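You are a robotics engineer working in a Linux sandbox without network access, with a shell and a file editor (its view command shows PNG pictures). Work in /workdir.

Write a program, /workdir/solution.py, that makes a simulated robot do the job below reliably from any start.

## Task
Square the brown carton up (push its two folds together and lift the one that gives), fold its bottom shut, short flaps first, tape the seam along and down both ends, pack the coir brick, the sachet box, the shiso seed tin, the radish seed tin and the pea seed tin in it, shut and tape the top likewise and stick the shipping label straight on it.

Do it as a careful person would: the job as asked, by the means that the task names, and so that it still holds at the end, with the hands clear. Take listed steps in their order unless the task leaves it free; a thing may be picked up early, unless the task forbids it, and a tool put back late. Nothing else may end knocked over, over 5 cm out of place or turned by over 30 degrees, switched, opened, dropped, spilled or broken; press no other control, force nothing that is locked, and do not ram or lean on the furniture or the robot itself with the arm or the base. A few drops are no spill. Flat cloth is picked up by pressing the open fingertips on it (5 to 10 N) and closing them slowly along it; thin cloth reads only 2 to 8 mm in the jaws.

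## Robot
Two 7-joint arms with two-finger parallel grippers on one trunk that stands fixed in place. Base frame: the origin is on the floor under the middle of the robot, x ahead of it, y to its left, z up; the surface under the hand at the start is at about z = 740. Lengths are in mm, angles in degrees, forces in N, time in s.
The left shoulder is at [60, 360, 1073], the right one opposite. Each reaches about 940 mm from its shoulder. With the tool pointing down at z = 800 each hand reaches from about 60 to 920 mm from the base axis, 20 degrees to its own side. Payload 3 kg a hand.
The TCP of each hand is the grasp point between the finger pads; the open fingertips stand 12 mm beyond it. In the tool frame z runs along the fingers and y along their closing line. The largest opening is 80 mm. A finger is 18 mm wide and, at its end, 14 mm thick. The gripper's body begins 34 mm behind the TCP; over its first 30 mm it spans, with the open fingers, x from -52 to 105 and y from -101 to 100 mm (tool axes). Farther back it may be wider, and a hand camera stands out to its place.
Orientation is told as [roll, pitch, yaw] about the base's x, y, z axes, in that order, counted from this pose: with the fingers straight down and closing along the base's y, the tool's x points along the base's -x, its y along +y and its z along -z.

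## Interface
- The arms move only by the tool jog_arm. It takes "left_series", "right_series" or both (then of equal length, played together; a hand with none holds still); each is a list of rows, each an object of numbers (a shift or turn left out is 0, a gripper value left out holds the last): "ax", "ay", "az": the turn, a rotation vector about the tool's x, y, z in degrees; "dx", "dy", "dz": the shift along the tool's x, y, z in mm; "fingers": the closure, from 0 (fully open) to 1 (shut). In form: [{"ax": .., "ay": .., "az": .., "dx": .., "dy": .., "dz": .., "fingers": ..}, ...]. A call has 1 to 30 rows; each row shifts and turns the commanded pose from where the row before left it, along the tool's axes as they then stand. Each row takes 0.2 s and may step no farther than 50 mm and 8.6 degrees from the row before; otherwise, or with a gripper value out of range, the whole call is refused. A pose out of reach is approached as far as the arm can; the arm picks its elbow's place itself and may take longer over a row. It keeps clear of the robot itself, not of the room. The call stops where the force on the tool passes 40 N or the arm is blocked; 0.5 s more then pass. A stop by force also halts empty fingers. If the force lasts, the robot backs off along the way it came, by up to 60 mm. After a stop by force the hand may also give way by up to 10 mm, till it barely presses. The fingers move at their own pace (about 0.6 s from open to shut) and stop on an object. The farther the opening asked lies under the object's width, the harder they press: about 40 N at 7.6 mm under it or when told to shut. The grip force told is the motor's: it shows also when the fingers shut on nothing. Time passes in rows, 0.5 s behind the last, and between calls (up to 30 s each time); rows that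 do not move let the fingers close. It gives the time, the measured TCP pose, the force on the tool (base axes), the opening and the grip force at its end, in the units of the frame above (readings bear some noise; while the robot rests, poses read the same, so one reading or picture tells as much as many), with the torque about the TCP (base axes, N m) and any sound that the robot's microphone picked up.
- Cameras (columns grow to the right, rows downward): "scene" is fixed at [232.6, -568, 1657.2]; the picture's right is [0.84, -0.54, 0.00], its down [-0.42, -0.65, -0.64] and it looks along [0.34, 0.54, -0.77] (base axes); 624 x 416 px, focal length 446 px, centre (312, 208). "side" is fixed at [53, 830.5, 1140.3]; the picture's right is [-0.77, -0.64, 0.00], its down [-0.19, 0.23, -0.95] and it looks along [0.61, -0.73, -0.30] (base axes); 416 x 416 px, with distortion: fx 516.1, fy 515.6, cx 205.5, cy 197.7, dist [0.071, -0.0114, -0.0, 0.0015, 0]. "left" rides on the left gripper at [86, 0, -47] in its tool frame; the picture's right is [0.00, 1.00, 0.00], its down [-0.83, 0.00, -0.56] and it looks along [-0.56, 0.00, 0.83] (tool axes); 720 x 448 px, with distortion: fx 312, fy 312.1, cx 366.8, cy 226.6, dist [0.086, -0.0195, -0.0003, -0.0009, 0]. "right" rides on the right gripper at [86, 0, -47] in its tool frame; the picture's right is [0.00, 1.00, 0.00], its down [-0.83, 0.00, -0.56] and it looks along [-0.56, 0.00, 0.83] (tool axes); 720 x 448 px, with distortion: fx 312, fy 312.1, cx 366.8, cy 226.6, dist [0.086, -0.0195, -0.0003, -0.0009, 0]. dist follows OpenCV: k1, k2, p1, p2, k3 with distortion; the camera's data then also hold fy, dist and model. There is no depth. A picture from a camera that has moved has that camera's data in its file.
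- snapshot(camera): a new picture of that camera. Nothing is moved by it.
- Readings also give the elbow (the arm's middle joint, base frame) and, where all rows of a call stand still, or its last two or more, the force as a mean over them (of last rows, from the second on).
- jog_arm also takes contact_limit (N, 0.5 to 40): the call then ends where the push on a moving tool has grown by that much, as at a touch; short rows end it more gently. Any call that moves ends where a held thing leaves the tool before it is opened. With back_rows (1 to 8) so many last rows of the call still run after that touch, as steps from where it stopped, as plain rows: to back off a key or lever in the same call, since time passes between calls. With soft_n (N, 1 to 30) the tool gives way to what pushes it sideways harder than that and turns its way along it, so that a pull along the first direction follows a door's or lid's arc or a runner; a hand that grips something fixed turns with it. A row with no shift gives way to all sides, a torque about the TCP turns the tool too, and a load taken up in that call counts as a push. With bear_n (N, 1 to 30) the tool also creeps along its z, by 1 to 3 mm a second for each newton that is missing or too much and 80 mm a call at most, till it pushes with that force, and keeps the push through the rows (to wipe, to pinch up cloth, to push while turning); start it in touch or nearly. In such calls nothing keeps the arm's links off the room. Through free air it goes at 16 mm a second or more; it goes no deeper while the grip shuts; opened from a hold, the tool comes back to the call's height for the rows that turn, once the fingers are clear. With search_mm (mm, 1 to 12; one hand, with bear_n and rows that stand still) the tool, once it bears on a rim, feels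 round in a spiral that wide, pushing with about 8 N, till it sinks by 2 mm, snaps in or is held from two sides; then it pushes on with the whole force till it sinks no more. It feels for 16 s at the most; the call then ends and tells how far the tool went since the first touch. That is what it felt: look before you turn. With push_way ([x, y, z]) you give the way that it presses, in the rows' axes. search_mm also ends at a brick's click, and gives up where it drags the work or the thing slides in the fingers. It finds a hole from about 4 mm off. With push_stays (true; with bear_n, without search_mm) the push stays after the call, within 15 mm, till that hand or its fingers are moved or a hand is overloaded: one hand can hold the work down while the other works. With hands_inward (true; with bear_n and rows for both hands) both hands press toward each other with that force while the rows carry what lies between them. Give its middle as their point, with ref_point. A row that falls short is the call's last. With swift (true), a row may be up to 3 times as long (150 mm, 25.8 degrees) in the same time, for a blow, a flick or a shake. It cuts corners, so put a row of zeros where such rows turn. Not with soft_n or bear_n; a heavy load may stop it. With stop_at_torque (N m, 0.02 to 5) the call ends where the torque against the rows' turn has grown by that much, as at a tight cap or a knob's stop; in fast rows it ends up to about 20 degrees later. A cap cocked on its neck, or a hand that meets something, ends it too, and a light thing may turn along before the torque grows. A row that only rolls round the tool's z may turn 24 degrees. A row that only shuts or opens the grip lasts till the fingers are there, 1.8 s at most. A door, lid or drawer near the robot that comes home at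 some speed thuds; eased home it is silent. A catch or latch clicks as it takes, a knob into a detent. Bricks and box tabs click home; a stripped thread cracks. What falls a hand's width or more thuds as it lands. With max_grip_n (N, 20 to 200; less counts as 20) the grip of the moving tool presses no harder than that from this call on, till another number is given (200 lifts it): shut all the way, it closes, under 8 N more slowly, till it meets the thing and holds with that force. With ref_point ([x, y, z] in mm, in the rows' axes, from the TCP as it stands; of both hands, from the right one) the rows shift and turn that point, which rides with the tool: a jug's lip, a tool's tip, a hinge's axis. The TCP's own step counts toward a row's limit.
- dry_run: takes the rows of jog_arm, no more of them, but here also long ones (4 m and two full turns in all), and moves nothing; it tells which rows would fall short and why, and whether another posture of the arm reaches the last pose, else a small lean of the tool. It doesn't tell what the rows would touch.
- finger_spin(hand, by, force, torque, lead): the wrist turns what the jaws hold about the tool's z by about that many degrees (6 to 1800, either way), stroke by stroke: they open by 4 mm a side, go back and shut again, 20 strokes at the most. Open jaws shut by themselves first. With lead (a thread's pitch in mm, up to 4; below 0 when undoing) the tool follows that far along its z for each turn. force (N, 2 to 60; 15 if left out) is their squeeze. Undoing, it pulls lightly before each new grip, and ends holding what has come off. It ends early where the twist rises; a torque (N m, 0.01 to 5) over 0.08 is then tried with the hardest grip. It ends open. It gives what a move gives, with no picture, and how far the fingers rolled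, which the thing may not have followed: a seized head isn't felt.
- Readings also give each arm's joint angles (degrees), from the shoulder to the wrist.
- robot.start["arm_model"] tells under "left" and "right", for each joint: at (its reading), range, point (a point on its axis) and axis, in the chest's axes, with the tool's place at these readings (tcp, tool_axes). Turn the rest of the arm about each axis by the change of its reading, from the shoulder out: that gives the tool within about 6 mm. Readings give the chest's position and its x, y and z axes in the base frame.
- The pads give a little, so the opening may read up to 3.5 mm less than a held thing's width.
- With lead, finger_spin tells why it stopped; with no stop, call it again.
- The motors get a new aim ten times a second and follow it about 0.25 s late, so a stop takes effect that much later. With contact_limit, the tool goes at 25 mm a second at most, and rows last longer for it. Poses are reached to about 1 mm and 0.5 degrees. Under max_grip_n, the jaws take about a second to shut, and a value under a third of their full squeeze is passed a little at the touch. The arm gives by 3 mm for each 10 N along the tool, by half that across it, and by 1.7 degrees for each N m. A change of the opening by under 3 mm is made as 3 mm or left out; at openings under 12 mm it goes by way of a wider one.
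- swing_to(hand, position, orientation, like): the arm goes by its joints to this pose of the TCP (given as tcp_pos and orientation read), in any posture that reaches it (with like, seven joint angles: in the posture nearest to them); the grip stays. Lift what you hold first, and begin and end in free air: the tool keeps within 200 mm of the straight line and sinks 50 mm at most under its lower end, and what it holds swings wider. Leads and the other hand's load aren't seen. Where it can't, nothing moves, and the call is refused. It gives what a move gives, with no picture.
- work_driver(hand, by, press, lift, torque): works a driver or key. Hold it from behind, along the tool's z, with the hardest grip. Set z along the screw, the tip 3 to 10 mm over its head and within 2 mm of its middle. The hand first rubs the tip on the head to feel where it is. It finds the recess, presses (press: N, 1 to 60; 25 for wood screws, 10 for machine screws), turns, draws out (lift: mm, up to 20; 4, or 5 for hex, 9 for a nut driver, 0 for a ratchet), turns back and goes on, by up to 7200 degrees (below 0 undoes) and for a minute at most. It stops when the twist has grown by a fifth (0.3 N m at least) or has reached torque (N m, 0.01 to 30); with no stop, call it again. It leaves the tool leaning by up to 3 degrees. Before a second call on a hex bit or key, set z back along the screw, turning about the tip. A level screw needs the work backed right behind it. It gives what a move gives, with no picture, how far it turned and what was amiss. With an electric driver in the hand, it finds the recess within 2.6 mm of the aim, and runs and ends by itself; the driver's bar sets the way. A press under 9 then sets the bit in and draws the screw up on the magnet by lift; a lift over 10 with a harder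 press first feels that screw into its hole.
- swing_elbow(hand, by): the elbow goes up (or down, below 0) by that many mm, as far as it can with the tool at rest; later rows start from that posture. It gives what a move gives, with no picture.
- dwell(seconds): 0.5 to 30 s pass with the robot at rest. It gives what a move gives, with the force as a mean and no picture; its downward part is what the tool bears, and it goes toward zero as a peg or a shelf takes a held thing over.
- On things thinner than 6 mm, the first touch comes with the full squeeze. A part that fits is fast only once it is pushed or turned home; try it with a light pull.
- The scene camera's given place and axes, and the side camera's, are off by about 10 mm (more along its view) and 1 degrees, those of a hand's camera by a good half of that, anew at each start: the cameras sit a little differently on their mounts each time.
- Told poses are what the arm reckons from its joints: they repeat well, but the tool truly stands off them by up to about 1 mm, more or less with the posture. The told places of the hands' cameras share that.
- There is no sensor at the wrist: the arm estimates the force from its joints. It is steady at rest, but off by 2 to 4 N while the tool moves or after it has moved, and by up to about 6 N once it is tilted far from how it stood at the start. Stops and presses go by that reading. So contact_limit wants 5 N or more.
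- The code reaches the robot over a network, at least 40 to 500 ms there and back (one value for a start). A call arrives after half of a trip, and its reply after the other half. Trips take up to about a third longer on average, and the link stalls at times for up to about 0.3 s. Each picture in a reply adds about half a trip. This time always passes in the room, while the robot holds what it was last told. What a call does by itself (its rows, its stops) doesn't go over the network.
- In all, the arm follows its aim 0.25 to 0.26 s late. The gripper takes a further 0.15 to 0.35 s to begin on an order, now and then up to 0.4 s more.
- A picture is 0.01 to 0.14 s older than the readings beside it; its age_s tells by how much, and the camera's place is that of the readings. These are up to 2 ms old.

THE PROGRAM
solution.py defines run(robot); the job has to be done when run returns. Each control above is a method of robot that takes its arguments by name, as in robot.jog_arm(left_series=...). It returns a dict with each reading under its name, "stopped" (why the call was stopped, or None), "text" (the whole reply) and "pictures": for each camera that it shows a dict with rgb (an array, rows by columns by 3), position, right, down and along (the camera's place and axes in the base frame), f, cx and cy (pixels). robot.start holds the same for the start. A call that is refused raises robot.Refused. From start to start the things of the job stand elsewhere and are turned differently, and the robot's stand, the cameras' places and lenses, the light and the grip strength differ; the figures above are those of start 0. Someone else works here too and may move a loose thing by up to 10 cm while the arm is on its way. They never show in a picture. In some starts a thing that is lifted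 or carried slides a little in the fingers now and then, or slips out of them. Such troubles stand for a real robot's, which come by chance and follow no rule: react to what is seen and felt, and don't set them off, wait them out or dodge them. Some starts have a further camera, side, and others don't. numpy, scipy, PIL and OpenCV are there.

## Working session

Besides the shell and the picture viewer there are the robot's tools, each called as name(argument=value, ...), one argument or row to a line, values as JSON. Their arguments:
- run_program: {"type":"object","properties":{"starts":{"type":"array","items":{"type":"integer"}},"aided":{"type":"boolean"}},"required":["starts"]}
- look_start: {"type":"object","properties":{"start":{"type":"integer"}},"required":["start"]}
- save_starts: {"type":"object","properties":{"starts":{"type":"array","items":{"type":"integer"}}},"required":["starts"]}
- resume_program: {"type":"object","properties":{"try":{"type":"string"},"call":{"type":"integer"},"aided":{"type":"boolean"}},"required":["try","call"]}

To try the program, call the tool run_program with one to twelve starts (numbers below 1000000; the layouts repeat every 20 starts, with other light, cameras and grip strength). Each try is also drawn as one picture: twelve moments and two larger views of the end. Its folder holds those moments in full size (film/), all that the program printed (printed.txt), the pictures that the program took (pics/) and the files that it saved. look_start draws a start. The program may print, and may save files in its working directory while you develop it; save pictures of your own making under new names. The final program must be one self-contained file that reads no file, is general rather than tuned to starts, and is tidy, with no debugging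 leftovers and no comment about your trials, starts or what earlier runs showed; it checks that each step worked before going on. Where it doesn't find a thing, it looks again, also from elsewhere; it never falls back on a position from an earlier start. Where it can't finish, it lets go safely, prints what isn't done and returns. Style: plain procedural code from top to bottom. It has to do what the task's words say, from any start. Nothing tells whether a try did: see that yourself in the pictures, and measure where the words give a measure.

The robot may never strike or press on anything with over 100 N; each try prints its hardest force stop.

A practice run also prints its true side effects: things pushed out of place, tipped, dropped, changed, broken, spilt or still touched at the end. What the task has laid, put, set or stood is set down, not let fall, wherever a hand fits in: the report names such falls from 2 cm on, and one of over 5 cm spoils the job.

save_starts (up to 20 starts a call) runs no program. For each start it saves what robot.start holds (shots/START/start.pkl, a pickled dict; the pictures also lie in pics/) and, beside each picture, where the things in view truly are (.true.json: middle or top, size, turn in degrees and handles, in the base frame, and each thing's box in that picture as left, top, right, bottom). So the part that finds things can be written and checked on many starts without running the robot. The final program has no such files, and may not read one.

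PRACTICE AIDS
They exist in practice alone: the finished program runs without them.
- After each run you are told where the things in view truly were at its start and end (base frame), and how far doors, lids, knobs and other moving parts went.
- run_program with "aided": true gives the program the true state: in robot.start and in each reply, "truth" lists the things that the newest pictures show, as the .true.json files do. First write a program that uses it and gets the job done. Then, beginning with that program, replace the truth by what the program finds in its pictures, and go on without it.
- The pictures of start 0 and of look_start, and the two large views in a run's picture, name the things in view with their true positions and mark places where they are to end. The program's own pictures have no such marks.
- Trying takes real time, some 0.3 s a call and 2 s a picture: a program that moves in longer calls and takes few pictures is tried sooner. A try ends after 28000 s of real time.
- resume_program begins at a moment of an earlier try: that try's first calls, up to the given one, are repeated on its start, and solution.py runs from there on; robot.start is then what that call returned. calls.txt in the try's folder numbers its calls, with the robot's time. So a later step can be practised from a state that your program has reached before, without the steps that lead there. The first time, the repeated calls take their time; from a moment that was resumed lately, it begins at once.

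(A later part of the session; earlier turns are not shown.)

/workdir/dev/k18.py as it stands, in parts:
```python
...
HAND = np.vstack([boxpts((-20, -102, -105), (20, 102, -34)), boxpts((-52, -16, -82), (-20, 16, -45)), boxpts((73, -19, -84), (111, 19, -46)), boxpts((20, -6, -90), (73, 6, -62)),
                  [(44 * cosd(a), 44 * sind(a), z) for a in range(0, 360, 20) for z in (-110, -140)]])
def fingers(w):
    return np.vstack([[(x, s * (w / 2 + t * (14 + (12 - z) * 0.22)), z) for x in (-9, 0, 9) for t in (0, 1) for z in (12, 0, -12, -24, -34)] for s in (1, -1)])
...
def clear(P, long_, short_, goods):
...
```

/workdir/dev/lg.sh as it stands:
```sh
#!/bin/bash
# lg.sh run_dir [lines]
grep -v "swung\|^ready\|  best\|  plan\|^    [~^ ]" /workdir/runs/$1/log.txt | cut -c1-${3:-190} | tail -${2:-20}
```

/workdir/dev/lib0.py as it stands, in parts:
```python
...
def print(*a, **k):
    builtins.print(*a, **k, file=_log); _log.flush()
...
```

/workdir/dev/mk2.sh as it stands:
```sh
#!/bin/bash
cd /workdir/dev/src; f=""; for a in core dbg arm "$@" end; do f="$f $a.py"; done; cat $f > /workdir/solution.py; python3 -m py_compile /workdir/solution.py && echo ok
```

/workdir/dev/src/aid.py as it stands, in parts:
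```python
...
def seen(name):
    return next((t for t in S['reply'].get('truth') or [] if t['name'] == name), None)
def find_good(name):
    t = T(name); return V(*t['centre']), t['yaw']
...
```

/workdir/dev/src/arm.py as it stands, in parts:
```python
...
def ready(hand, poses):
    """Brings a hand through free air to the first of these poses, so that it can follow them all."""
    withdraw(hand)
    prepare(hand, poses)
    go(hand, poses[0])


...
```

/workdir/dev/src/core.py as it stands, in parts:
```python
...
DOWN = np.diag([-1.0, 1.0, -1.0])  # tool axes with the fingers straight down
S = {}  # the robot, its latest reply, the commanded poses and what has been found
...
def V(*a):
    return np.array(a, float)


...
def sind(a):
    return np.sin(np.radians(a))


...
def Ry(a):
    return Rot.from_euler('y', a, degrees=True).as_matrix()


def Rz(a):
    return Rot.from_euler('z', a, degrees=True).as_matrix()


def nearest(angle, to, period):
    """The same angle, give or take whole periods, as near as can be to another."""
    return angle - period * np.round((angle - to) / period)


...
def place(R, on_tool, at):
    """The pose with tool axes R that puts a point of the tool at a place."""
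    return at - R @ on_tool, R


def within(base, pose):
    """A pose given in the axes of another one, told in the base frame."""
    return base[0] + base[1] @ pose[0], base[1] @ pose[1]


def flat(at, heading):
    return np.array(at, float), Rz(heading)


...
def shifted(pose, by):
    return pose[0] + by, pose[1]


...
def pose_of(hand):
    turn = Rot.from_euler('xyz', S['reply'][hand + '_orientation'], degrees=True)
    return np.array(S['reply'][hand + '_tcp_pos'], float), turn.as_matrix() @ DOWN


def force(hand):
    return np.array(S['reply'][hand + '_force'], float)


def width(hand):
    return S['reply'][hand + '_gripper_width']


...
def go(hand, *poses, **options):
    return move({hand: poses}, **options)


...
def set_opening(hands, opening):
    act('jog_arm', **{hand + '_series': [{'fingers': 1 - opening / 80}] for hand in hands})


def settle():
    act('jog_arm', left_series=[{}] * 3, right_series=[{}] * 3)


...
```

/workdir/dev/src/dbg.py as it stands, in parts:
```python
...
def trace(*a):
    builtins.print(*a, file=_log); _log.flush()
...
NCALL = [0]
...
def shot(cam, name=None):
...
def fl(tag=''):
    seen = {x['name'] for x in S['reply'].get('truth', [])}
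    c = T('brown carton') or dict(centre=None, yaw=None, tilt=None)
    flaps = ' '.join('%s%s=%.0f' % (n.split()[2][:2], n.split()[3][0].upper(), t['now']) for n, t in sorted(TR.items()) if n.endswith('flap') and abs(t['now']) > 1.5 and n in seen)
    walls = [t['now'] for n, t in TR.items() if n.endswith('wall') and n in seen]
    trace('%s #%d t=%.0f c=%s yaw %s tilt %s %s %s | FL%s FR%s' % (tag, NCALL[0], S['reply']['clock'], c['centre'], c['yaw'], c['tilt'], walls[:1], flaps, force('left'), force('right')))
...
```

```bash
cd /workdir; dev/lg.sh 092_start5 90 230; ls runs/092_start5 runs/092_start5/film
```

```text
box #456 t=739 c=[501.0, -48.0, 792.0] yaw 179.0 tilt 90 [92.5] baT=-66 frT=-66 leT=-72 riT=-73 | FL[-0.9  1.   0.1] FR[-0.3 -0.2 -0.3]
carton [499.  29.   0.] -1.0 2.5012043619619715
coir brick width 51.5 40.5
[ 26.4  15.3 927. ] [-3.2  0.4 -0.9]
touch False [-3.  -0.8  0.4]
let go (array([ 30.5,  17.2, 764. ]), 7, 1.0)
snug -3.0 [-1.9  1.3  5.9]
    [-0.7 -1.6  5.8]
snug #483 t=779 c=[501.0, -48.0, 792.0] yaw 179.0 tilt 90 [87.5] baB=90 baT=-66 frB=90 leB=90 leT=-72 riB=90 | FL[-0.7 -1.6  5.8] FR[-0.8  0.8 -0.8]
packed coir brick [ 21.5  19.4 763. ] 5 5.0
sachet box width 46.3 41.0
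[-39.4  24.  927. ] [-2.2  0.3  0. ]
   #501 t=805 ["stopped in row 9 (left hand): the force on the tool changed by as much as was asked; the commanded pose now lies on the row's line, as far along as the tool got"]
touch True [-1.3  0.1 14.6]
let go (array([-44.4,  23.1, 762. ]), 0, -1.0)
snug -3.0 [-2.4  0.6  7. ]
    [-2.  -1.5  2.6]
snug #514 t=824 c=[503.0, -46.0, 792.0] yaw 179.0 tilt 90 [87.5] baB=90 baT=-66 frB=90 leB=90 riB=90 riT=-73 | FL[-2.  -1.5  2.6] FR[ 0.   1.1 -0.1]
packed coir brick [ 23.6  21.3 763. ] 5 5.0
packed sachet box [-42.3  26.1 762. ] 0 2.0
shiso seed tin width 52.0 40.7
[-26.1 -43.4 928. ] [-1.3  0.  -1.1]
touch False [-1.6  0.3 -0.7]
let go (array([-28.1, -42.3, 766. ]), 7, 68.0)
packed coir brick [ 23.6  21.3 763. ] 5 5.0
packed sachet box [-42.3  27.1 762. ] 0 2.0
packed shiso seed tin [-28.1 -42.3 766. ] 7 68.0
radish seed tin width 52.4 40.9
[  0.1  43.  951. ] [-1.7  1.5 -0.3]
touch False [ 1.7  1.3 -0.1]
let go (array([  1.2,  43.9, 799. ]), 4, 78.0)
packed coir brick [ 23.6  21.3 763. ] 5 5.0
packed sachet box [-42.3  27.1 762. ] 0 2.0
packed shiso seed tin [-28.1 -42.3 766. ] 7 68.0
packed radish seed tin [  1.2  43.9 799. ] 4 78.0
pea seed tin width 52.4 40.9
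[ -1.4 -15.  954. ] [-1.1 -0.4 -0.6]
   #576 t=919 ["stopped in row 10 (left hand): the force on the tool changed by as much as was asked; the commanded pose now lies on the row's line, as far along as the tool got"]
touch True [-2.1  0.8  1.7]
let go (array([ -0.3, -12. , 803. ]), 8, 84.0)
packed coir brick [ 23.6  21.3 763. ] 5 5.0
packed sachet box [-42.3  27.1 762. ] 0 2.0
packed shiso seed tin [-27.1 -42.4 766. ] 7 68.0
packed radish seed tin [  1.2  43.9 799. ] 4 78.0
packed pea seed tin [ -0.3 -12.  803. ] 8 84.0
MARK packed 582 t=925
box #588 t=930 c=[503.0, -46.0, 792.0] yaw 179.0 tilt 90 [92.5] baT=-66 frT=-66 leT=-72 riT=-73 | FL[-1.4 -0.7  0. ] FR[ 0.8 -0.8  1.4]
carton [501.  31.   0.] -1.0 2.5012043619619715
pushed #598 t=954 c=[505.0, -46.0, 792.0] yaw 180.0 tilt 90 [87.5] baT=-66 frT=-66 leB=90 leT=8 riB=90 riT=7 | FL[ 0.6 -0.9  0.3] FR[-2.2 -0.3  0.4]
box #606 t=970 c=[505.0, -46.0, 792.0] yaw 180.0 tilt 90 [92.5] baT=-66 frT=-66 leT=-13 riT=-14 | FL[-1.6 -0.5  0.5] FR[-0.4  1.6  0.3]
carton [502.  31.   0.] 0.0 2.232303097912298
pushed #614 t=989 c=[502.0, -46.0, 792.0] yaw 179.0 tilt 90 [87.5] baB=90 leB=90 leT=159 riB=90 riT=144 | FL[-6.5 -0.3  3.1] FR[9.4 0.8 6.8]
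box #622 t=1005 c=[501.0, -47.0, 792.0] yaw 179.0 tilt 90 [92.5] baT=-66 frT=-66 leT=93 riT=84 | FL[-0.6 -0.2 -0.6] FR[ 0.3  0.2 -0.2]
carton [499.  30.   0.] -1.0 2.5012043619619715
   MOVED #630 coir brick [520.0, 46.0, 763.0] 4.0 -> [519.0, 22.0, 763.0] 5.0 L [502.4, 67.6, 864.6] R [498.6, -10.2, 858.9]
   MOVED #630 sachet box [453.0, 50.0, 762.0] 1.0 -> [453.0, 24.0, 762.0] 1.0 L [502.4, 67.6, 864.6] R [498.6, -10.2, 858.9]
   MOVED #630 shiso seed tin [470.0, -19.0, 766.0] 67.0 -> [470.0, -45.0, 766.0] 68.0 L [502.4, 67.6, 864.6] R [498.6, -10.2, 858.9]
pushed #630 t=1020 c=[500.0, -76.0, 792.0] yaw 179.0 tilt 90 [88.2] baB=90 baT=60 frB=90 frT=90 leT=93 riT=90 | FL[-3.6 -0.3 22.9] FR[1.7 4.  6.3]
   MOVED #632 brown carton [500.0, -76.0, 792.0] 179.0 -> [498.0, -91.0, 792.0] 179.0 L [501.4, 112.4, 1000.0] R [498.4, -54.2, 999.8]
   MOVED #632 coir brick [519.0, 22.0, 763.0] 5.0 -> [518.0, 7.0, 763.0] 5.0 L [501.4, 112.4, 1000.0] R [498.4, -54.2, 999.8]
   MOVED #632 sachet box [453.0, 24.0, 762.0] 1.0 -> [452.0, 9.0, 762.0] 1.0 L [501.4, 112.4, 1000.0] R [498.4, -54.2, 999.8]
   MOVED #632 shiso seed tin [470.0, -45.0, 766.0] 68.0 -> [468.0, -60.0, 766.0] 68.0 L [501.4, 112.4, 1000.0] R [498.4, -54.2, 999.8]
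   MOVED #632 radish seed tin [496.0, 43.0, 798.0] 80.0 -> [495.0, 28.0, 798.0] 80.0 L [501.4, 112.4, 1000.0] R [498.4, -54.2, 999.8]
   MOVED #632 pea seed tin [496.0, -12.0, 803.0] 85.0 -> [494.0, -27.0, 803.0] 86.0 L [501.4, 112.4, 1000.0] R [498.4, -54.2, 999.8]
MARK top folded 632 t=1027
box #638 t=1032 c=[498.0, -91.0, 792.0] yaw 179.0 tilt 90 [91.8] baT=12 frT=40 leT=93 riT=85 | FL[-0.5 -0.8 -0.1] FR[ 1.6 -0.2 -0.3]
carton [497. -14.   0.] -1.0 1.744230305863952
caged #646 t=1041 c=[497.0, -93.0, 792.0] yaw 179.0 tilt 90 [91.2] baB=90 baT=37 frB=90 frT=40 leB=90 leT=93 | FL[-1.4  6.   1.1] FR[-0.2 -7.1 -0.7]
   MOVED #647 coir brick [517.0, 6.0, 763.0] 4.0 -> [534.0, 42.0, 763.0] -44.0 L [567.9, 105.7, 829.4] R [430.5, -9.1, 827.6]
   MOVED #647 sachet box [451.0, 7.0, 762.0] 0.0 -> [490.0, 93.0, 762.0] -48.0 L [567.9, 105.7, 829.4] R [430.5, -9.1, 827.6]
   MOVED #647 shiso seed tin [467.0, -63.0, 766.0] 67.0 -> [449.0, 34.0, 766.0] 19.0 L [567.9, 105.7, 829.4] R [430.5, -9.1, 827.6]
   MOVED #647 pea seed tin [494.0, -28.0, 803.0] 87.0 -> [492.0, 37.0, 803.0] 38.0 L [567.9, 105.7, 829.4] R [430.5, -9.1, 827.6]
turned #647 t=1045 c=[446.0, -7.0, 792.0] yaw 131.0 tilt 90 [88.8] baB=90 baT=37 frB=90 frT=40 leT=92 riB=90 | FL[0.8 1.4 2.3] FR[-2.9 -3.6 -1. ]
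box #655 t=1054 c=[445.0, -7.0, 792.0] yaw 131.0 tilt 90 [88.8] baT=12 frT=40 leT=92 riT=85 | FL[-1.8 -1.9  0. ] FR[ 0.7  0.1 -0.7]
carton [502.8  43.9   0. ] -49.0 0.3582015647291515
gun ([477.0, -229.0, 769.0], 0.0)
   #665 t=1069 ['stops so far: 1, the hardest at 45 N', 'stopped in row 5 (left hand): the force on the tool passed its limit at 45 N (the readings are from after the stop); the commanded pose is now the measured one']
  File "solution.py", line 692, in hold_shut
    go('left', hold_pose(box, -7.5), opening=64, mm=4); settle(); watch('held')
  File "solution.py", line 161, in go
    return move({hand: poses}, **options)
  File "solution.py", line 154, in move
    raise Trouble(reply['stopped'] or 'a hand fell short of its aim')
<run_path>.Trouble: stopped in row 5 (left hand): the force on the tool passed its limit at 45 N (the readings are from after the stop); the commanded pose is now the measured one

TROUBLE stopped in row 5 (left hand): the force on the tool passed its limit at 45 N (the readings are from after the stop); the commanded pose is now the measured one
 qL [-71. -30. 112. 139.  55.  28. -51.] qR [ -93.   76.  116.  161.  -90.   76. -105.]
 #665 t=1069 c=[450.0, -3.0, 792.0] yaw 130.0 tilt 90 [88.8] baT=12 frB=90 frT=67 leT=92 riB=90 riT=88 | FL[-2.3 -1.5  4.6] FR[ 2.1  0.1 -1.2]
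left [479.8  75.  879.3] [5.4, -9.9, -48.5]
right [ 439.2 -233.7 1021.8] [-0.3, 30.0, -179.3]
runs/092_start5:
box454l.pkl
box454r.pkl
box586l.pkl
box586r.pkl
box604l.pkl
box604r.pkl
box620l.pkl
box620r.pkl
box636l.pkl
box636r.pkl
box653l.pkl
box653r.pkl
calls.txt
film
film.png
good461.pkl
good492.pkl
good524.pkl
good547.pkl
good567.pkl
gun659.pkl
held467.pkl
held498.pkl
held530.pkl
held553.pkl
held573.pkl
hold662.pkl
in485.pkl
in516.pkl
in538.pkl
in561.pkl
in581.pkl
log.txt
peek_flaps594l.pkl
peek_flaps594r.pkl
peek_flaps609l.pkl
peek_flaps609r.pkl
peek_flaps625l.pkl
peek_flaps625r.pkl
peek_swivel642l.pkl
peek_swivel642r.pkl
pics
printed.txt
solution.py
state582.pkl
state632.pkl
stop_left.pkl
stop_right.pkl
stop_scene.pkl
stop_side.pkl

runs/092_start5/film:
00_0s.png
01_37s.png
02_81s.png
03_125s.png
04_180s.png
05_252s.png
06_391s.png
07_546s.png
08_715s.png
09_839s.png
10_985s.png
11_1069s.png
```

```bash
cd /workdir/dev; cat k18.py; cat mont.py; cat off2.py
```

```text
exec(open('off2.py').read())
np.set_printoptions(precision=1)
def boxpts(lo, hi, step=7):
    g = [np.linspace(a, b, max(int((b - a) / step) + 1, 2)) for a, b in zip(lo, hi)]
    P = np.stack(np.meshgrid(*g, indexing='ij'), -1).reshape(-1, 3)
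    return P[((P == lo) | (P == hi)).any(1)]
HAND = np.vstack([boxpts((-20, -102, -105), (20, 102, -34)), boxpts((-52, -16, -82), (-20, 16, -45)), boxpts((73, -19, -84), (111, 19, -46)), boxpts((20, -6, -90), (73, 6, -62)),
                  [(44 * cosd(a), 44 * sind(a), z) for a in range(0, 360, 20) for z in (-110, -140)]])
def fingers(w):
    return np.vstack([[(x, s * (w / 2 + t * (14 + (12 - z) * 0.22)), z) for x in (-9, 0, 9) for t in (0, 1) for z in (12, 0, -12, -24, -34)] for s in (1, -1)])
def seg(u, z, a, b):
    d = np.subtract(b, a); t = np.clip(((u - a[0]) * d[0] + (z - a[1]) * d[1]) / (d @ d), 0, 1)
    return np.hypot(u - a[0] - t * d[0], z - a[1] - t * d[1]) - 1.75
def clear(P, long_, short_, goods):
    x, y, z = abs(P[:, 0]), abs(P[:, 1]), P[:, 2]; out = []
    for u, v, h, zt, ang, half in ((y, x, 77, 845, long_, 114), (x, y, 112, 841, short_, 78)):
        d = np.minimum(seg(u, z, (h, 740), (h, zt)), seg(u, z, (h, zt), (h + 75 * sind(ang), zt + 75 * cosd(ang))))
        under = (u > h) & (u < h + 75 * sind(ang)) & (z < zt + (u - h) / np.tan(np.radians(max(ang, 1)))) | ((u > h) & (z < zt))
        d = np.where(under, -d, d)
        out.append(np.where(v > half, np.hypot(np.maximum(d, 0), v - half), d).min())
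    for g in goods:
        if len(g) == 3: dh = np.hypot(P[:, 0] - g[0], P[:, 1] - g[1]) - 27
        else: dh = np.maximum(abs(P[:, 0] - g[0]) - g[3], abs(P[:, 1] - g[1]) - g[4])
        out.append(np.maximum(dh, z - g[2]).min())
    return np.array(out)

def pose(at, h, alpha, lam, cam, fall, bite=14, along=0):
    T = Ry(-np.sign(at[0]) * alpha)
    R = T @ Rz(-90 * cam) @ Ry(lam) @ DOWN
    c = V(*at, 745.8 + h / 2 + fall)
    return c + T @ V(0, cam * along, h / 2 - bite) - R @ V(0, 0, 12), R

for name, xs, y, h, w, cam, goods in (('coir', (31, 35), -21, 34, 52, -1, []), ('sachet', (-36, -40, -44), -29, 30, 48, -1, [(35, -21, 783, 26, 50)]), ('tin', (-24, -27), 45, 40, 54, 1, [(35, -21, 783, 26, 50), (-42, -29, 779, 24, 42.5)])):
    for fall in (13, 17):
        res = []
        for x in xs:
          for alpha in (13, 16, 19, 22):
            for lam in (12, 16, 20, 25):
              for along in ((-10, 0, 10) if name != 'tin' else (0,)):
                p, R = pose((x, y), h, alpha, lam, cam, fall, 11, along=along)
                k = clear(np.vstack([HAND, fingers(w + 7)]) @ R.T + p, 75, 73, goods)
                res.append((k.min().round(1), x, alpha, lam, along, k, p))
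        print(name, fall); [print('   ', *r) for r in sorted(res, key=lambda r: -r[0])[:4]]
import sys, cv2, numpy as np, pickle, os
cols, scale = int(sys.argv[1]), float(sys.argv[2])
ims = []
for f in sys.argv[3:]:
    im = pickle.load(open(f, 'rb'))['rgb'][:, :, ::-1].copy() if f.endswith('.pkl') else cv2.imread(f)
    im = cv2.resize(im, None, fx=scale, fy=scale, interpolation=cv2.INTER_AREA if scale < 1 else cv2.INTER_CUBIC)
    cv2.putText(im, os.path.basename(os.path.dirname(os.path.abspath(f)))[-7:] + ' ' + os.path.basename(f)[:-4], (3, 14), 0, 0.45, (0, 255, 255), 1)
    ims.append(im)
h, w = max(i.shape[0] for i in ims), max(i.shape[1] for i in ims)
out = np.zeros((h * -(-len(ims) // cols), w * cols, 3), np.uint8)
for k, im in enumerate(ims): out[k // cols * h:k // cols * h + im.shape[0], k % cols * w:k % cols * w + im.shape[1]] = im
cv2.imwrite('/tmp/m.png', out)
# offline harness on the src code
import pickle, sys
for _f in ('core', 'arm', 'carry', 'tape'): exec(open('/workdir/dev/src/%s.py' % _f).read())
np.set_printoptions(precision=0, suppress=True, linewidth=220)
_s = pickle.load(open('/workdir/shots/0/start.pkl', 'rb'))
S['load'] = dict(left=[], right=[]); S['model'] = _s['arm_model']; S['chest'] = V(0, 0, 1073); S['shelf'] = 690; S['centre'] = V(555, -35, 0)
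LIMITS = ['q1', 'q2', 'q3', 'q4', 'q5', 'q6', 'q7', 'ms', 'co', 'tb', 'sh', 'jp']
trace = print
def best(h, poses, q=None):
    way, least = postures(h, poses, q)
    i = least.min(1).argmax()
    return round(least[i].min()), LIMITS[least[i].argmin()], way[i]
def free_best(h, poses, n=500, jump=22):
    """best least leeway with the elbow free"""
    low, high = np.transpose(S['model'][h]['range']); rng = np.random.default_rng(1)
    st = [poses[0]] + [between(a, b, t) for a, b in zip(poses, poses[1:]) for t in fractions(a, b, 50, 8)]
    val = None; hist = []
    for p in st:
        q, miss = solve(h, p, low + (high - low) * rng.uniform(0.05, 0.95, (n, 7)), 25, bounded=True)
        if val is not None:
            keep = np.argsort(-val)[:n]
            q2, m2 = solve(h, p, prev[keep] + rng.normal(0, 4, (len(keep), 7)), 5); q, miss = np.vstack([q, q2]), np.r_[miss, m2]
        q = q[miss < 2]; lw = leeway(h, q); l = lw.min(1)
        ok = l > -10; q, l, lw = q[ok], l[ok], lw[ok]
        if len(q) == 0: return -99, '--', None
        if val is None: val = l; arg = None
        else:
            c = np.where(abs(q[:, None] - prev[None]).max(2) < jump, val[None], -99); arg = c.argmax(1)
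            val = np.minimum(l, c.max(1))
        prev = q; hist.append((q, arg, lw))
    i = val.argmax(); b = val[i]; way = []; lws = []
    for q, arg, lw in hist[::-1]:
        way.append(q[i]); lws.append(lw[i])
        if arg is not None: i = arg[i]
    return round(b), LIMITS[np.min(lws, 0).argmin()], np.array(way[::-1])
```

```bash
cd /workdir/dev; cat > k19.py <<'E'
src = open('k18.py').read().split('def pose(')[0].replace('(y, x, 77, 845, long_, 114), (x, y, 112, 841, short_, 78)', '(y, x, 77, 843.5, long_, 114), (x, y, 112, 839.5, short_, 78)')
exec(src)
def pose(at, h, lean, pitch, facing, bite):
    grip = place(Ry(pitch) @ DOWN, V(0, 0, 12), V(0, 0, h / 2 - bite))
    return within((V(*at), Ry(-np.sign(at[0]) * lean) @ Rz(facing)), grip)
def lowest(name, x, y, h, w, facing, goods, leans, pitches, bite):
    for lean in leans:
        out = []
        for pitch in pitches:
            for z in np.arange(762, 810, 1.0):
                p, R = pose((x, y, z), h, lean, pitch, facing, bite)
                k = clear(np.vstack([HAND, fingers(w + 5)]) @ R.T + p, 66, 73, goods)
                if k[:2].min() > 2 and k[2:].min(initial=9) > 0: break
            out.append('p%d z%d %s' % (pitch, z, k))
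        print(name, 'lean', lean, out)
lowest('coir', 22.5, 25, 34, 52, -90, [], (10, 13, 16, 19, 22), (10, 16, 22), 12)
lowest('sachet', -27, 32, 30, 48, -90, [(27, 25, 779, 26, 50)], (8, 10, 12, 14, 16), (6, 10, 14), 9)
lowest('tin', -20, -48, 40, 54, 90, [(27, 25, 779, 26, 50), (-31, 32, 779, 24, 42.5)], (8, 11, 14, 17), (10, 16, 22), 12)
E
python3 k19.py
```

```text
coir lean 10 ['p10 z792 [ 2.2 13. ]', 'p16 z784 [7.3 2.3]', 'p22 z788 [20.6  2.6]']
coir lean 13 ['p10 z794 [ 2.4 17.1]', 'p16 z781 [2.8 5. ]', 'p22 z782 [15.6  2.4]']
coir lean 16 ['p10 z796 [ 2.3 13.5]', 'p16 z783 [ 2.7 10. ]', 'p22 z776 [8.1 2.3]']
coir lean 19 ['p10 z798 [2.1 9.9]', 'p16 z785 [2.3 5.7]', 'p22 z774 [3.9 2.1]']
coir lean 22 ['p10 z801 [2.6 6.5]', 'p16 z789 [3.6 2.1]', 'p22 z789 [15.1  2.2]']
sachet lean 8 ['p6 z803 [ 2.8 21.3 23.4]', 'p10 z793 [ 2.2  9.9 12.8]', 'p14 z787 [5.1 2.2 6.1]']
sachet lean 10 ['p6 z804 [ 2.8 26.  22.9]', 'p10 z794 [ 2.1 14.6 12.3]', 'p14 z785 [2.2 4.  2.7]']
sachet lean 12 ['p6 z805 [ 2.6 25.1 22.5]', 'p10 z796 [ 2.8 20.3 12.9]', 'p14 z787 [2.9 9.6 3.3]']
sachet lean 14 ['p6 z806 [ 2.4 23.  22.1]', 'p10 z797 [ 2.5 20.8 12.5]', 'p14 z788 [ 2.6 14.2  2.9]']
sachet lean 16 ['p6 z807 [ 2.1 20.9 21.7]', 'p10 z798 [ 2.2 18.4 12.1]', 'p14 z789 [ 2.2 15.9  2.5]']
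tin lean 8 ['p10 z797 [ 2.5 17.8 18.3 28.6]', 'p16 z785 [ 2.6  3.2 14.3 25.5]', 'p22 z788 [17.4  2.6 14.7 24.7]']
tin lean 11 ['p10 z799 [ 2.8 18.1 18.  28.6]', 'p16 z787 [ 2.8 10.7 14.3 25.5]', 'p22 z782 [10.2  2.4 10.2 23.8]']
tin lean 14 ['p10 z801 [ 2.9 15.  17.7 28.6]', 'p16 z789 [ 2.8 12.1 14.3 25.5]', 'p22 z776 [ 2.8  2.9 10.2 22.1]']
tin lean 17 ['p10 z803 [ 2.7 11.8 17.4 28.6]', 'p16 z791 [ 2.5  8.3 14.3 25.5]', 'p22 z778 [ 2.4  4.5 10.2 23.1]']
```

```bash
cd /workdir/dev; sed -i '/^lowest(/d' k19.py; cat >> k19.py <<'E'
lowest('sachet', -26, 32, 30, 48, -90, [(27, 25, 778.5, 26, 50)], (8, 10, 11, 12, 14), (14, 16, 18, 20), 9)
lowest('sachet', -26, 32, 30, 48, -90, [(27, 25, 778.5, 26, 50)], (8, 10, 11, 12), (14, 16, 18), 7)
E
python3 k19.py
```

```text
sachet lean 8 ['p14 z787 [5.1 2.5 6.6]', 'p16 z788 [10.1  2.3  7.3]', 'p18 z789 [15.1  2.2  8.1]', 'p20 z791 [20.9  2.9  9.8]']
sachet lean 10 ['p14 z785 [2.2 4.3 3.2]', 'p16 z784 [5.4 2.3 1.9]', 'p18 z785 [10.3  2.1  2.6]', 'p20 z787 [16.2  2.8  4.3]']
sachet lean 11 ['p14 z786 [2.5 7.1 3.5]', 'p16 z783 [3.9 3.2 0.2]', 'p18 z784 [8.8 3.  0.9]', 'p20 z785 [13.7  2.8  1.6]']
sachet lean 12 ['p14 z787 [2.9 9.9 3.8]', 'p16 z784 [4.2 6.  0.5]', 'p18 z784 [8.2 4.8 0.2]', 'p20 z785 [13.1  4.6  0.9]']
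sachet lean 14 ['p14 z788 [ 2.6 14.5  3.4]', 'p16 z785 [ 3.9 10.6  0.1]', 'p18 z786 [ 8.8 10.4  0.8]', 'p20 z786 [12.8  9.2  0.5]']
sachet lean 8 ['p14 z785 [5.  2.5 6.6]', 'p16 z786 [10.1  2.4  7.3]', 'p18 z787 [15.   2.2  8. ]']
sachet lean 10 ['p14 z783 [2.2 4.4 3.2]', 'p16 z782 [5.3 2.3 1.9]', 'p18 z783 [10.3  2.2  2.6]']
sachet lean 11 ['p14 z784 [2.5 7.2 3.5]', 'p16 z781 [3.9 3.2 0.2]', 'p18 z782 [8.8 3.1 0.9]']
sachet lean 12 ['p14 z785 [ 2.8 10.   3.8]', 'p16 z782 [4.2 6.  0.5]', 'p18 z782 [8.2 4.9 0.2]']
```

```bash
cd /workdir/dev/src; cp pack.py ../pack_snug.py; cat > pack.py <<'E'


# ---------------------------------------------------------------- packing

# Each good's width, length and height; its middle's place in the carton as it is let go; how far it leans then, so that the
# gripper passes over the end wall; how far the gripper is pitched, so that its camera passes over the long wall; how deep it is held.
GOODS = {
    'coir brick': (V(52, 100, 34), V(22.5, 26, 775), 18, 22, 12),
    'sachet box': (V(48, 85, 30), V(-26, 33.5, 780.5), 10.5, 16, 8),
    'shiso seed tin': (V(54, 54, 40), V(-19, -49, 778), 14, 22, 12),
    'radish seed tin': (V(54, 54, 40), V(0, 43, 801), 0, 15, 17),
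    'pea seed tin': (V(54, 54, 40), V(0, -15, 804), 0, 15, 17),
}


def pack(name, box):
    size, slot, lean, pitch, bite = GOODS[name]
    at, heading = find_good(name)
    facing = -90 if slot[1] > 0 or not lean else 90
    grip = place(Ry(pitch) @ DOWN, V(0, 0, 12), V(0, 0, size[2] / 2 - bite))
    drop = within(box, within((slot, Ry(-np.sign(slot[0]) * lean) @ Rz(facing)), grip))
    pick = within(flat(V(*at[:2], 746 + size[2] / 2), facing if 'tin' in name else nearest(heading + 90, facing, 180)), grip)
    off_wall = box[1] @ V(0, -8 * np.sign(slot[1]) * bool(lean), 0)
    way = [shifted(pick, V(0, 0, 150)), shifted(drop, off_wall + V(0, 0, 150))]
    ready('left', [shifted(pick, V(0, 0, 170)), pick] + way + [drop])
    go('left', shifted(pick, V(0, 0, 110)), opening=size[0] + 18); shot('left', 'good%03d' % NCALL[0])
    go('left', shifted(pick, V(0, 0, 25))); go('left', pick, mm=8)
    set_opening(['left'], 0); settle(); trace(name, 'width', width('left'), S['reply']['left_grasp_force'], pose_of('left')[0] - pick[0])
    go('left', *way, mm=25); shot('left', 'held%03d' % NCALL[0]); t = seen(name); trace(t and box[1].T @ (V(*t['centre']) - box[0]), force('left'))
    go('left', shifted(drop, off_wall + V(0, 0, 50)), mm=20)
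    touched = go('left', shifted(drop, V(0, 0, 38)), drop, mm=4, contact_limit=7); a = pose_of('left')[0]; settle()
    trace('touch', touched, pose_of('left')[0] - drop[0]); t = seen(name); trace(t and box[1].T @ (V(*t['centre']) - box[0]), force('left'))
    set_opening(['left'], size[0] + 5); settle()
    go('left', shifted(drop, V(0, 0, 30) + box[1] @ V(-np.sign(slot[0]) * 30 * sind(lean), 0, 0)), mm=8); t = seen(name)
    trace('let go', t and (box[1].T @ (V(*t['centre']) - box[0]), t['tilt'], t['yaw']))
    go('left', way[1]); shot('left', 'in%03d' % NCALL[0]); fl()
    for n in GOODS:
        t = seen(n)
        if t and t['centre'][1] < box[0][1] + 100: trace('packed', n, box[1].T @ (V(*t['centre']) - box[0]), t['tilt'], t['yaw'])
E
../mk2.sh square carry flaps tape pack label aid t9
```

```text
ok
```

resume_program(
  try="091_start5",
  call=450,
  aided=true,
)

```text
start 5: the program ran to its end; ended at 1476 s after 468 calls; force stops 0; side effects: none; picture: runs/093_start5/film.png
truly, at the start (base frame, mm): brown carton middle [425.0, 116.0, 742.0], turned -59.0 degrees; coir brick middle [422.0, 396.0, 763.0], turned 77.0 degrees; brown carton inside top [387.0, 93.0, 818.0], turned -59.0 degrees; sachet box middle [557.0, 359.0, 761.0], turned 70.0 degrees; shiso seed tin middle [604.0, 443.0, 766.0], turned 66.0 degrees; radish seed tin middle [515.0, 468.0, 766.0], turned 76.0 degrees; pea seed tin middle [426.0, 493.0, 766.0], turned 86.0 degrees; shipping label middle [483.0, -409.0, 815.0], turned -90.0 degrees; brown carton back top flap middle [579.0, 34.0, 751.0], turned to 0.0 degrees (shut 90.0, open 0.0); brown carton back wall middle [503.0, -12.0, 751.0], turned to 178.0 degrees (shut 90.0, open 0.0); brown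 carton right wall middle [521.0, -42.0, 744.0], turned to 2.0 degrees (shut 90.0, open 0.0); picking board middle [502.0, 422.0, 743.0], turned 74.0 degrees; brown carton back bottom flap middle [427.0, -58.0, 751.0], turned to 0.0 degrees (shut 90.0, open 0.0); brown carton right bottom flap middle [449.0, -86.0, 744.0], turned to -0.0 degrees (shut 90.0, open 0.0); brown carton front top flap middle [501.0, 162.0, 742.0], turned to 0.0 degrees (shut 90.0, open 0.0); red tape gun middle [498.0, -236.0, 769.0], turned 11.0 degrees
truly, at the end (base frame, mm): brown carton middle [452.0, 113.0, 792.0], turned 30.0 degrees; coir brick middle [484.0, 15.0, 763.0], turned -147.0 degrees; sachet box middle [538.0, 38.0, 762.0], turned -147.0 degrees; shiso seed tin middle [494.0, 104.0, 766.0], turned -82.0 degrees; radish seed tin middle [517.0, 11.0, 798.0], turned -69.0 degrees; pea seed tin middle [491.0, 60.0, 803.0], turned -65.0 degrees; shipping label middle [513.0, 18.0, 845.0], turned -59.0 degrees; red tape gun middle [477.0, -228.0, 769.0], turned 0.0 degrees; brown carton front top flap middle [471.0, 80.0, 843.0], turned to 90.2 degrees (shut 90.0, open 0.0); brown carton left top flap middle [429.0, 12.0, 839.0], turned to 90.0 degrees (shut 90.0, open 0.0); brown carton back top flap middle [516.0, 16.0, 843.0], turned to 90.2 degrees (shut 90.0, open 0.0); brown carton right top flap middle [558.0, 84.0, 839.0], turned to 89.9 degrees (shut 90.0, open 0.0); brown carton back wall middle [535.0, -17.0, 792.0], turned to 92.5 degrees (shut 90.0, open 0.0); picking board middle [502.0, 422.0, 743.0], turned 74.0 degrees; brown carton left wall middle [397.0, -9.0, 792.0], turned to 87.5 degrees (shut 90.0, open 0.0); label feeder middle [516.0, -409.0, 777.0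], turned -90.0 degrees
truly, parts that move: brown carton back top flap turns from 90 (shut) to 0 (open) degrees: 0 at the start, -65.6 to 90.3 on the way, 90.2 at the end; brown carton back wall turns from 90 (shut) to 0 (open) degrees: 178 at the start, 92.5 to 178 on the way, 92.5 at the end; brown carton right wall turns from 90 (shut) to 0 (open) degrees: 2 at the start, 2 to 87.5 on the way, 87.5 at the end; brown carton back bottom flap turns from 90 (shut) to 0 (open) degrees: 0 at the start, 0 to 90.1 on the way, 90 at the end; brown carton right bottom flap turns from 90 (shut) to 0 (open) degrees: -0 at the start, -0 to 89.9 on the way, 89.7 at the end; brown carton front top flap turns from 90 (shut) to 0 (open) degrees: 0 at the start, -66.2 to 90.3 on the way, 90.2 at the end; brown carton left top flap turns from 90 (shut) to 0 (open) degrees: -72 at the start, -72 to 155.8 on the way, 90 at the end; brown carton right top flap turns from 90 (shut) to 0 (open) degrees: -72.8 at the start, -72.8 to 155.1 on the way, 89.9 at the end
```

```bash
cd /workdir; dev/lg.sh 093_start5 400 200 | grep -v "roller\|^packed" | head -90
```

```text
box #456 t=739 c=[501.0, -48.0, 792.0] yaw 179.0 tilt 90 [87.5] baT=-66 frT=-66 leT=-72 riT=-73 | FL[-1.6  0.5  1.2] FR[-0.4 -0.1  0.1]
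carton [499.  29.   0.] -1.0 2.5012043619619715
coir brick width 51.5 41.4 [-0.1 -0.1  0.1]
[ 22.5  17.4 925. ] [-2.4  1.  -1.2]
touch False [ 0.9  0.3 -0.2]
[ 23.7  26.3 772. ] [-1.9  0.5 -0.4]
let go (array([ 26.7,  25.3, 763. ]), 6, 2.0)
 #476 t=768 c=[503.0, -45.0, 792.0] yaw -180.0 tilt 90 [87.5] baB=90 baT=-66 frT=-66 leT=-72 riT=-73 | FL[-2.6  1.2 -0.9] FR[-0.1 -0.2 -0.4]
sachet box width 46.1 41.3 [2.  0.6 0.7]
[-28.3  26.7 926. ] [-2.3  1.1 -0.5]
touch False [-1.   1.5  0.6]
[-27.1  35.7 778. ] [-3.5 -0.1  3.5]
let go (array([-27.1,  35.7, 762. ]), 8, 2.0)
 #496 t=799 c=[508.0, -44.0, 792.0] yaw 180.0 tilt 90 [87.5] baB=90 baT=-66 frT=-66 leT=-72 riB=90 riT=-73 | FL[-0.6  1.   0.1] FR[ 1.1  0.9 -1.1]
shiso seed tin width 52.0 41.3 [ 0.8  0.2 -0. ]
[-21.1 -40.5 928. ] [-0.4  0.3 -1.1]
touch False [-2.7  0.6  0.7]
[-21.3 -48.5 779. ] [-0.9 -1.2 -1.4]
let go (array([-23.3, -48.5, 767. ]), 7, 69.0)
 #519 t=834 c=[510.0, -48.0, 792.0] yaw -179.0 tilt 90 [87.5] baT=-65 frB=90 frT=-66 leT=-72 riT=-72 | FL[-1.7 -0.6 -0.3] FR[-0.3  0.2 -1. ]
radish seed tin width 52.2 40.3 [ 1.2 -0.2  0.1]
[  2.1  42.9 951. ] [-2.1  0.2  0.5]
touch False [ 2.6  0.6 -0.8]
[  3.2  43.9 801. ] [-1.5 -0.4  1.2]
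let go (array([  2.2,  43.9, 798. ]), 5, 80.0)
 #542 t=870 c=[510.0, -48.0, 792.0] yaw -179.0 tilt 90 [87.5] baB=90 baT=-65 frT=-66 leT=-72 riB=90 riT=-72 | FL[-2.  -0.9  1.2] FR[0.6 0.2 0.4]
pea seed tin width 52.4 41.5 [-0.7  0.2  0. ]
[ -1.4 -15.  954. ] [-2.3  0.7 -1.3]
   #556 t=894 ["stopped in row 13 (left hand): the force on the tool changed by as much as was asked; the commanded pose now lies on the row's line, as far along as the tool got"]
touch True [-1.6  0.1  2.5]
[ -1.4 -15.  807. ] [-1.5 -0.2  1.4]
let go (array([  0.6, -14.1, 803. ]), 9, 86.0)
 #562 t=901 c=[510.0, -48.0, 792.0] yaw -179.0 tilt 90 [87.5] baB=90 baT=-65 frB=90 frT=-66 leT=-72 riT=-72 | FL[-1.8 -1.  -0.2] FR[0.6 0.7 0.6]
MARK packed 562 t=901
box #568 t=905 c=[510.0, -48.0, 792.0] yaw -179.0 tilt 90 [87.5] baT=-65 frT=-66 leT=-72 riT=-72 | FL[ 0.1 -0.1 -0.7] FR[0.1 1.2 0.1]
carton [505.   28.9   0. ] 1.0 2.733269006893477
pushed #578 t=929 c=[512.0, -48.0, 792.0] yaw -178.0 tilt 90 [87.5] baT=-65 frT=-66 leB=90 leT=8 riT=8 | FL[-0.4 -0.5  0.1] FR[-1.5 -0.1 -0.2]
box #586 t=944 c=[512.0, -48.0, 792.0] yaw -178.0 tilt 90 [87.5] baT=-65 frT=-66 leT=-12 riT=-12 | FL[-1.7 -0.8  0.9] FR[-0.4  0.5 -1.6]
carton [505.9  28.8   0. ] 2.0 2.515399556970788
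pushed #594 t=963 c=[511.0, -48.0, 792.0] yaw -178.0 tilt 90 [87.5] baB=90 baT=-65 frT=-66 leB=90 leT=156 riT=155 | FL[-6.3 -1.2  2.2] FR[5.4 0.5 2.5]
box #602 t=978 c=[511.0, -48.0, 792.0] yaw -178.0 tilt 90 [87.5] baT=-65 frT=-66 leT=90 riT=90 | FL[-0.5 -0.5  0.8] FR[1.3 0.6 0.1]
carton [506.   28.9   0. ] 2.0 1.7457830590426469
pushed #610 t=993 c=[512.0, -48.0, 792.0] yaw -178.0 tilt 90 [87.5] baB=90 baT=90 frB=90 frT=90 leT=90 riT=90 | FL[-1.1 -4.7  7.5] FR[1.  6.4 7.9]
MARK top folded 612 t=1000
box #618 t=1006 c=[512.0, -48.0, 792.0] yaw -178.0 tilt 90 [87.5] baT=41 frT=40 leT=90 riT=90 | FL[-0.1 -1.3 -0.8] FR[ 1.2 -0.6  0. ]
carton [505.9  28.8   0. ] 2.0 2.515399556970788
caged #625 t=1014 c=[512.0, -48.0, 792.0] yaw -178.0 tilt 90 [87.5] baB=90 baT=41 frB=90 frT=40 leB=90 leT=90 riT=90 | FL[-2.3  3.8 -0.3] FR[ 0.8 -4.4 -0.1]
   MOVED #626 coir brick [530.0, 53.0, 763.0] 4.0 -> [540.0, 38.0, 763.0] -48.0 L [568.0, 106.8, 828.3] R [430.1, -7.7, 826.7]
   MOVED #626 sachet box [472.0, 58.0, 762.0] 4.0 -> [507.0, 88.0, 762.0] -47.0 L [568.0, 106.8, 828.3] R [430.1, -7.7, 826.7]
   MOVED #626 shiso seed tin [480.0, -21.0, 766.0] 70.0 -> [450.0, 32.0, 766.0] 18.0 L [568.0, 106.8, 828.3] R [430.1, -7.7, 826.7]
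   MOVED #626 pea seed tin [502.0, 15.0, 803.0] 86.0 -> [493.0, 37.0, 803.0] 35.0 L [568.0, 106.8, 828.3] R [430.1, -7.7, 826.7]
turned #626 t=1019 c=[449.0, -10.0, 792.0] yaw 130.0 tilt 90 [87.5] baB=90 baT=40 frB=90 frT=40 leT=90 riT=90 | FL[ 0.1  1.3 -0.4] FR[-1.4 -3.   0. ]
box #634 t=1028 c=[449.0, -10.0, 792.0] yaw 130.0 tilt 90 [87.5] baT=40 frT=40 leT=90 riT=90 | FL[-1.6 -0.9  0.2] FR[-0.2 -0.7 -1. ]
carton [505.9  42.    0. ] -50.0 2.405448311183168
gun ([477.0, -229.0, 769.0], 0.0)
held #643 t=1043 c=[449.0, -10.0, 792.0] yaw 130.0 tilt 90 [87.5] baB=90 baT=90 frB=90 frT=90 leT=90 riT=90 | FL[-3.1 -0.5 24.6] FR[ 1.6 -1.1  0.4]
grip 40.7
   #669 t=1085 ['heard: snap, rip, rip']
   #681 t=1109 ['heard: snap']
MARK half 691 t=1128
box #699 t=1138 c=[449.0, -10.0, 792.0] yaw 130.0 tilt 90 [87.5] baT=90 frT=90 leT=90 riT=90 | FL[-0.8 -0.9  1.3] FR[-0.2  0.8 -1.1]
carton [505.4  42.6   0. ] -50.0 2.9754627723541724
caged #712 t=1158 c=[449.0, -10.0, 792.0] yaw 130.0 tilt 90 [92.5] baB=90 baT=90 frB=90 frT=90 leB=90 leT=90 riT=90 | FL[2.6 2.8 0.8] FR[-4.4 -2.6 -0.8]
   MOVED #713 coir brick [539.0, 38.0, 763.0] -48.0 -> [517.0, 96.0, 763.0] 42.0 L [439.6, 117.5, 828.8] R [556.2, -19.8, 829.7]
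   MOVED #713 sachet box [507.0, 87.0, 762.0] -48.0 -> [467.0, 64.0, 762.0] 42.0 L [439.6, 117.5, 828.8] R [556.2, -19.8, 829.7]
   MOVED #713 shiso seed tin [450.0, 32.0, 766.0] 18.0 -> [522.0, 7.0, 766.0] 108.0 L [439.6, 117.5, 828.8] R [556.2, -19.8, 829.7]
   MOVED #713 pea seed tin [493.0, 37.0, 803.0] 35.0 -> [518.0, 50.0, 803.0] 125.0 L [439.6, 117.5, 828.8] R [556.2, -19.8, 829.7]
turned #713 t=1164 c=[565.0, 5.0, 792.0] yaw -140.0 tilt 90 [87.5] baB=90 baT=90 frB=90 frT=90 leT=90 riT=90 | FL[-8.6  7.7 -0.1] FR[ 7.3 -7.4 -0.1]
box #721 t=1173 c=[564.0, 6.0, 792.0] yaw -140.0 tilt 90 [87.5] baT=90 frT=90 leT=90 riT=90 | FL[-1.4 -0.6  0.5] FR[0.9 0.8 0.4]
carton [512.   62.9   0. ] 40.0 2.4054483111831573
caged #728 t=1183 c=[564.0, 1.0, 792.0] yaw -142.0 tilt 90 [87.5] baT=90 frT=90 leB=90 leT=90 riT=90 | FL[0.8 1.7 0.8] FR[-2.1 -2.  -0.9]
   MOVED #729 coir brick [519.0, 94.0, 763.0] 40.0 -> [454.0, 46.0, 763.0] 130.0 L [416.8, 144.1, 829.6] R [578.5, -46.9, 829.6]
   MOVED #729 sachet box [469.0, 63.0, 762.0] 40.0 -> [484.0, -5.0, 762.0] 130.0 L [416.8, 144.1, 829.6] R [578.5, -46.9, 829.6]
   MOVED #729 shiso seed tin [521.0, 5.0, 766.0] 106.0 -> [543.0, 47.0, 767.0] -164.0 L [416.8, 144.1, 829.6] R [578.5, -46.9, 829.6]
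   MOVED #729 radish seed tin [485.0, 93.0, 798.0] 118.0 -> [454.0, 12.0, 798.0] -152.0 L [416.8, 144.1, 829.6] R [578.5, -46.9, 829.6]
   MOVED #729 pea seed tin [518.0, 47.0, 803.0] 123.0 -> [500.0, 45.0, 803.0] -148.0 L [416.8, 144.1, 829.6] R [578.5, -46.9, 829.6]
turned #729 t=1190 c=[546.0, 90.0, 792.0] yaw -52.0 tilt 90 [87.5] baT=90 frT=90 leB=90 leT=90 riT=90 | FL[-4.3  3.7  0.2] FR[ 4.5 -4.4 -0.1]
MARK round 731 t=1194
box #738 t=1201 c=[546.0, 90.0, 792.0] yaw -52.0 tilt 90 [87.5] baT=90 frT=90 leT=90 riT=90 | FL[-1.8  0.   0.5] FR[ 1.2  1.6 -0.2]
carton [487.1  40.3   0. ] -52.0 2.1594546774231533
caged #747 t=1215 c=[545.0, 91.0, 792.0] yaw -52.0 tilt 90 [92.5] baB=90 baT=90 frB=90 frT=90 leB=90 leT=90 riT=90 | FL[ 0.8  1.1 -0.1] FR[-2.5 -2.4  0.3]
   MOVED #748 coir brick [453.0, 46.0, 763.0] 131.0 -> [464.0, 53.0, 763.0] 132.0 L [566.8, 106.5, 829.6] R [428.0, -6.7, 828.1]
   MOVED #748 sachet box [483.0, -5.0, 762.0] 131.0 -> [496.0, 3.0, 762.0] 133.0 L [566.8, 106.5, 829.6] R [428.0, -6.7, 828.1]
   MOVED #748 shiso seed tin [542.0, 47.0, 767.0] -164.0 -> [553.0, 58.0, 767.0] -162.0 L [566.8, 106.5, 829.6] R [428.0, -6.7, 828.1]
   MOVED #748 pea seed tin [499.0, 45.0, 803.0] -148.0 -> [510.0, 53.0, 803.0] -146.0 L [566.8, 106.5, 829.6] R [428.0, -6.7, 828.1]
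turned #748 t=1216 c=[555.0, 101.0, 792.0] yaw -50.0 tilt 90 [92.5] baB=90 baT=90 frB=90 frT=90 leB=90 leT=90 riT=90 | FL[-1.   0.2  1.2] FR[-3.1 -2.1  0.3]
box #756 t=1226 c=[555.0, 101.0, 792.0] yaw -50.0 tilt 90 [87.5] baT=90 frT=90 leT=90 riT=90 | FL[-0.9 -2.1  0.6] FR[-0.8  0.9 -0.6]
carton [498.2  48.9   0. ] -50.0 2.4971638482198735
gun ([477.0, -229.0, 769.0], 0.0)
held #765 t=1240 c=[555.0, 101.0, 792.0] yaw -50.0 tilt 90 [87.5] baB=90 baT=90 frT=90 leB=90 leT=90 riT=90 | FL[-4.4  3.3 22.2] FR[ 1.6  0.6 -1.2]
```

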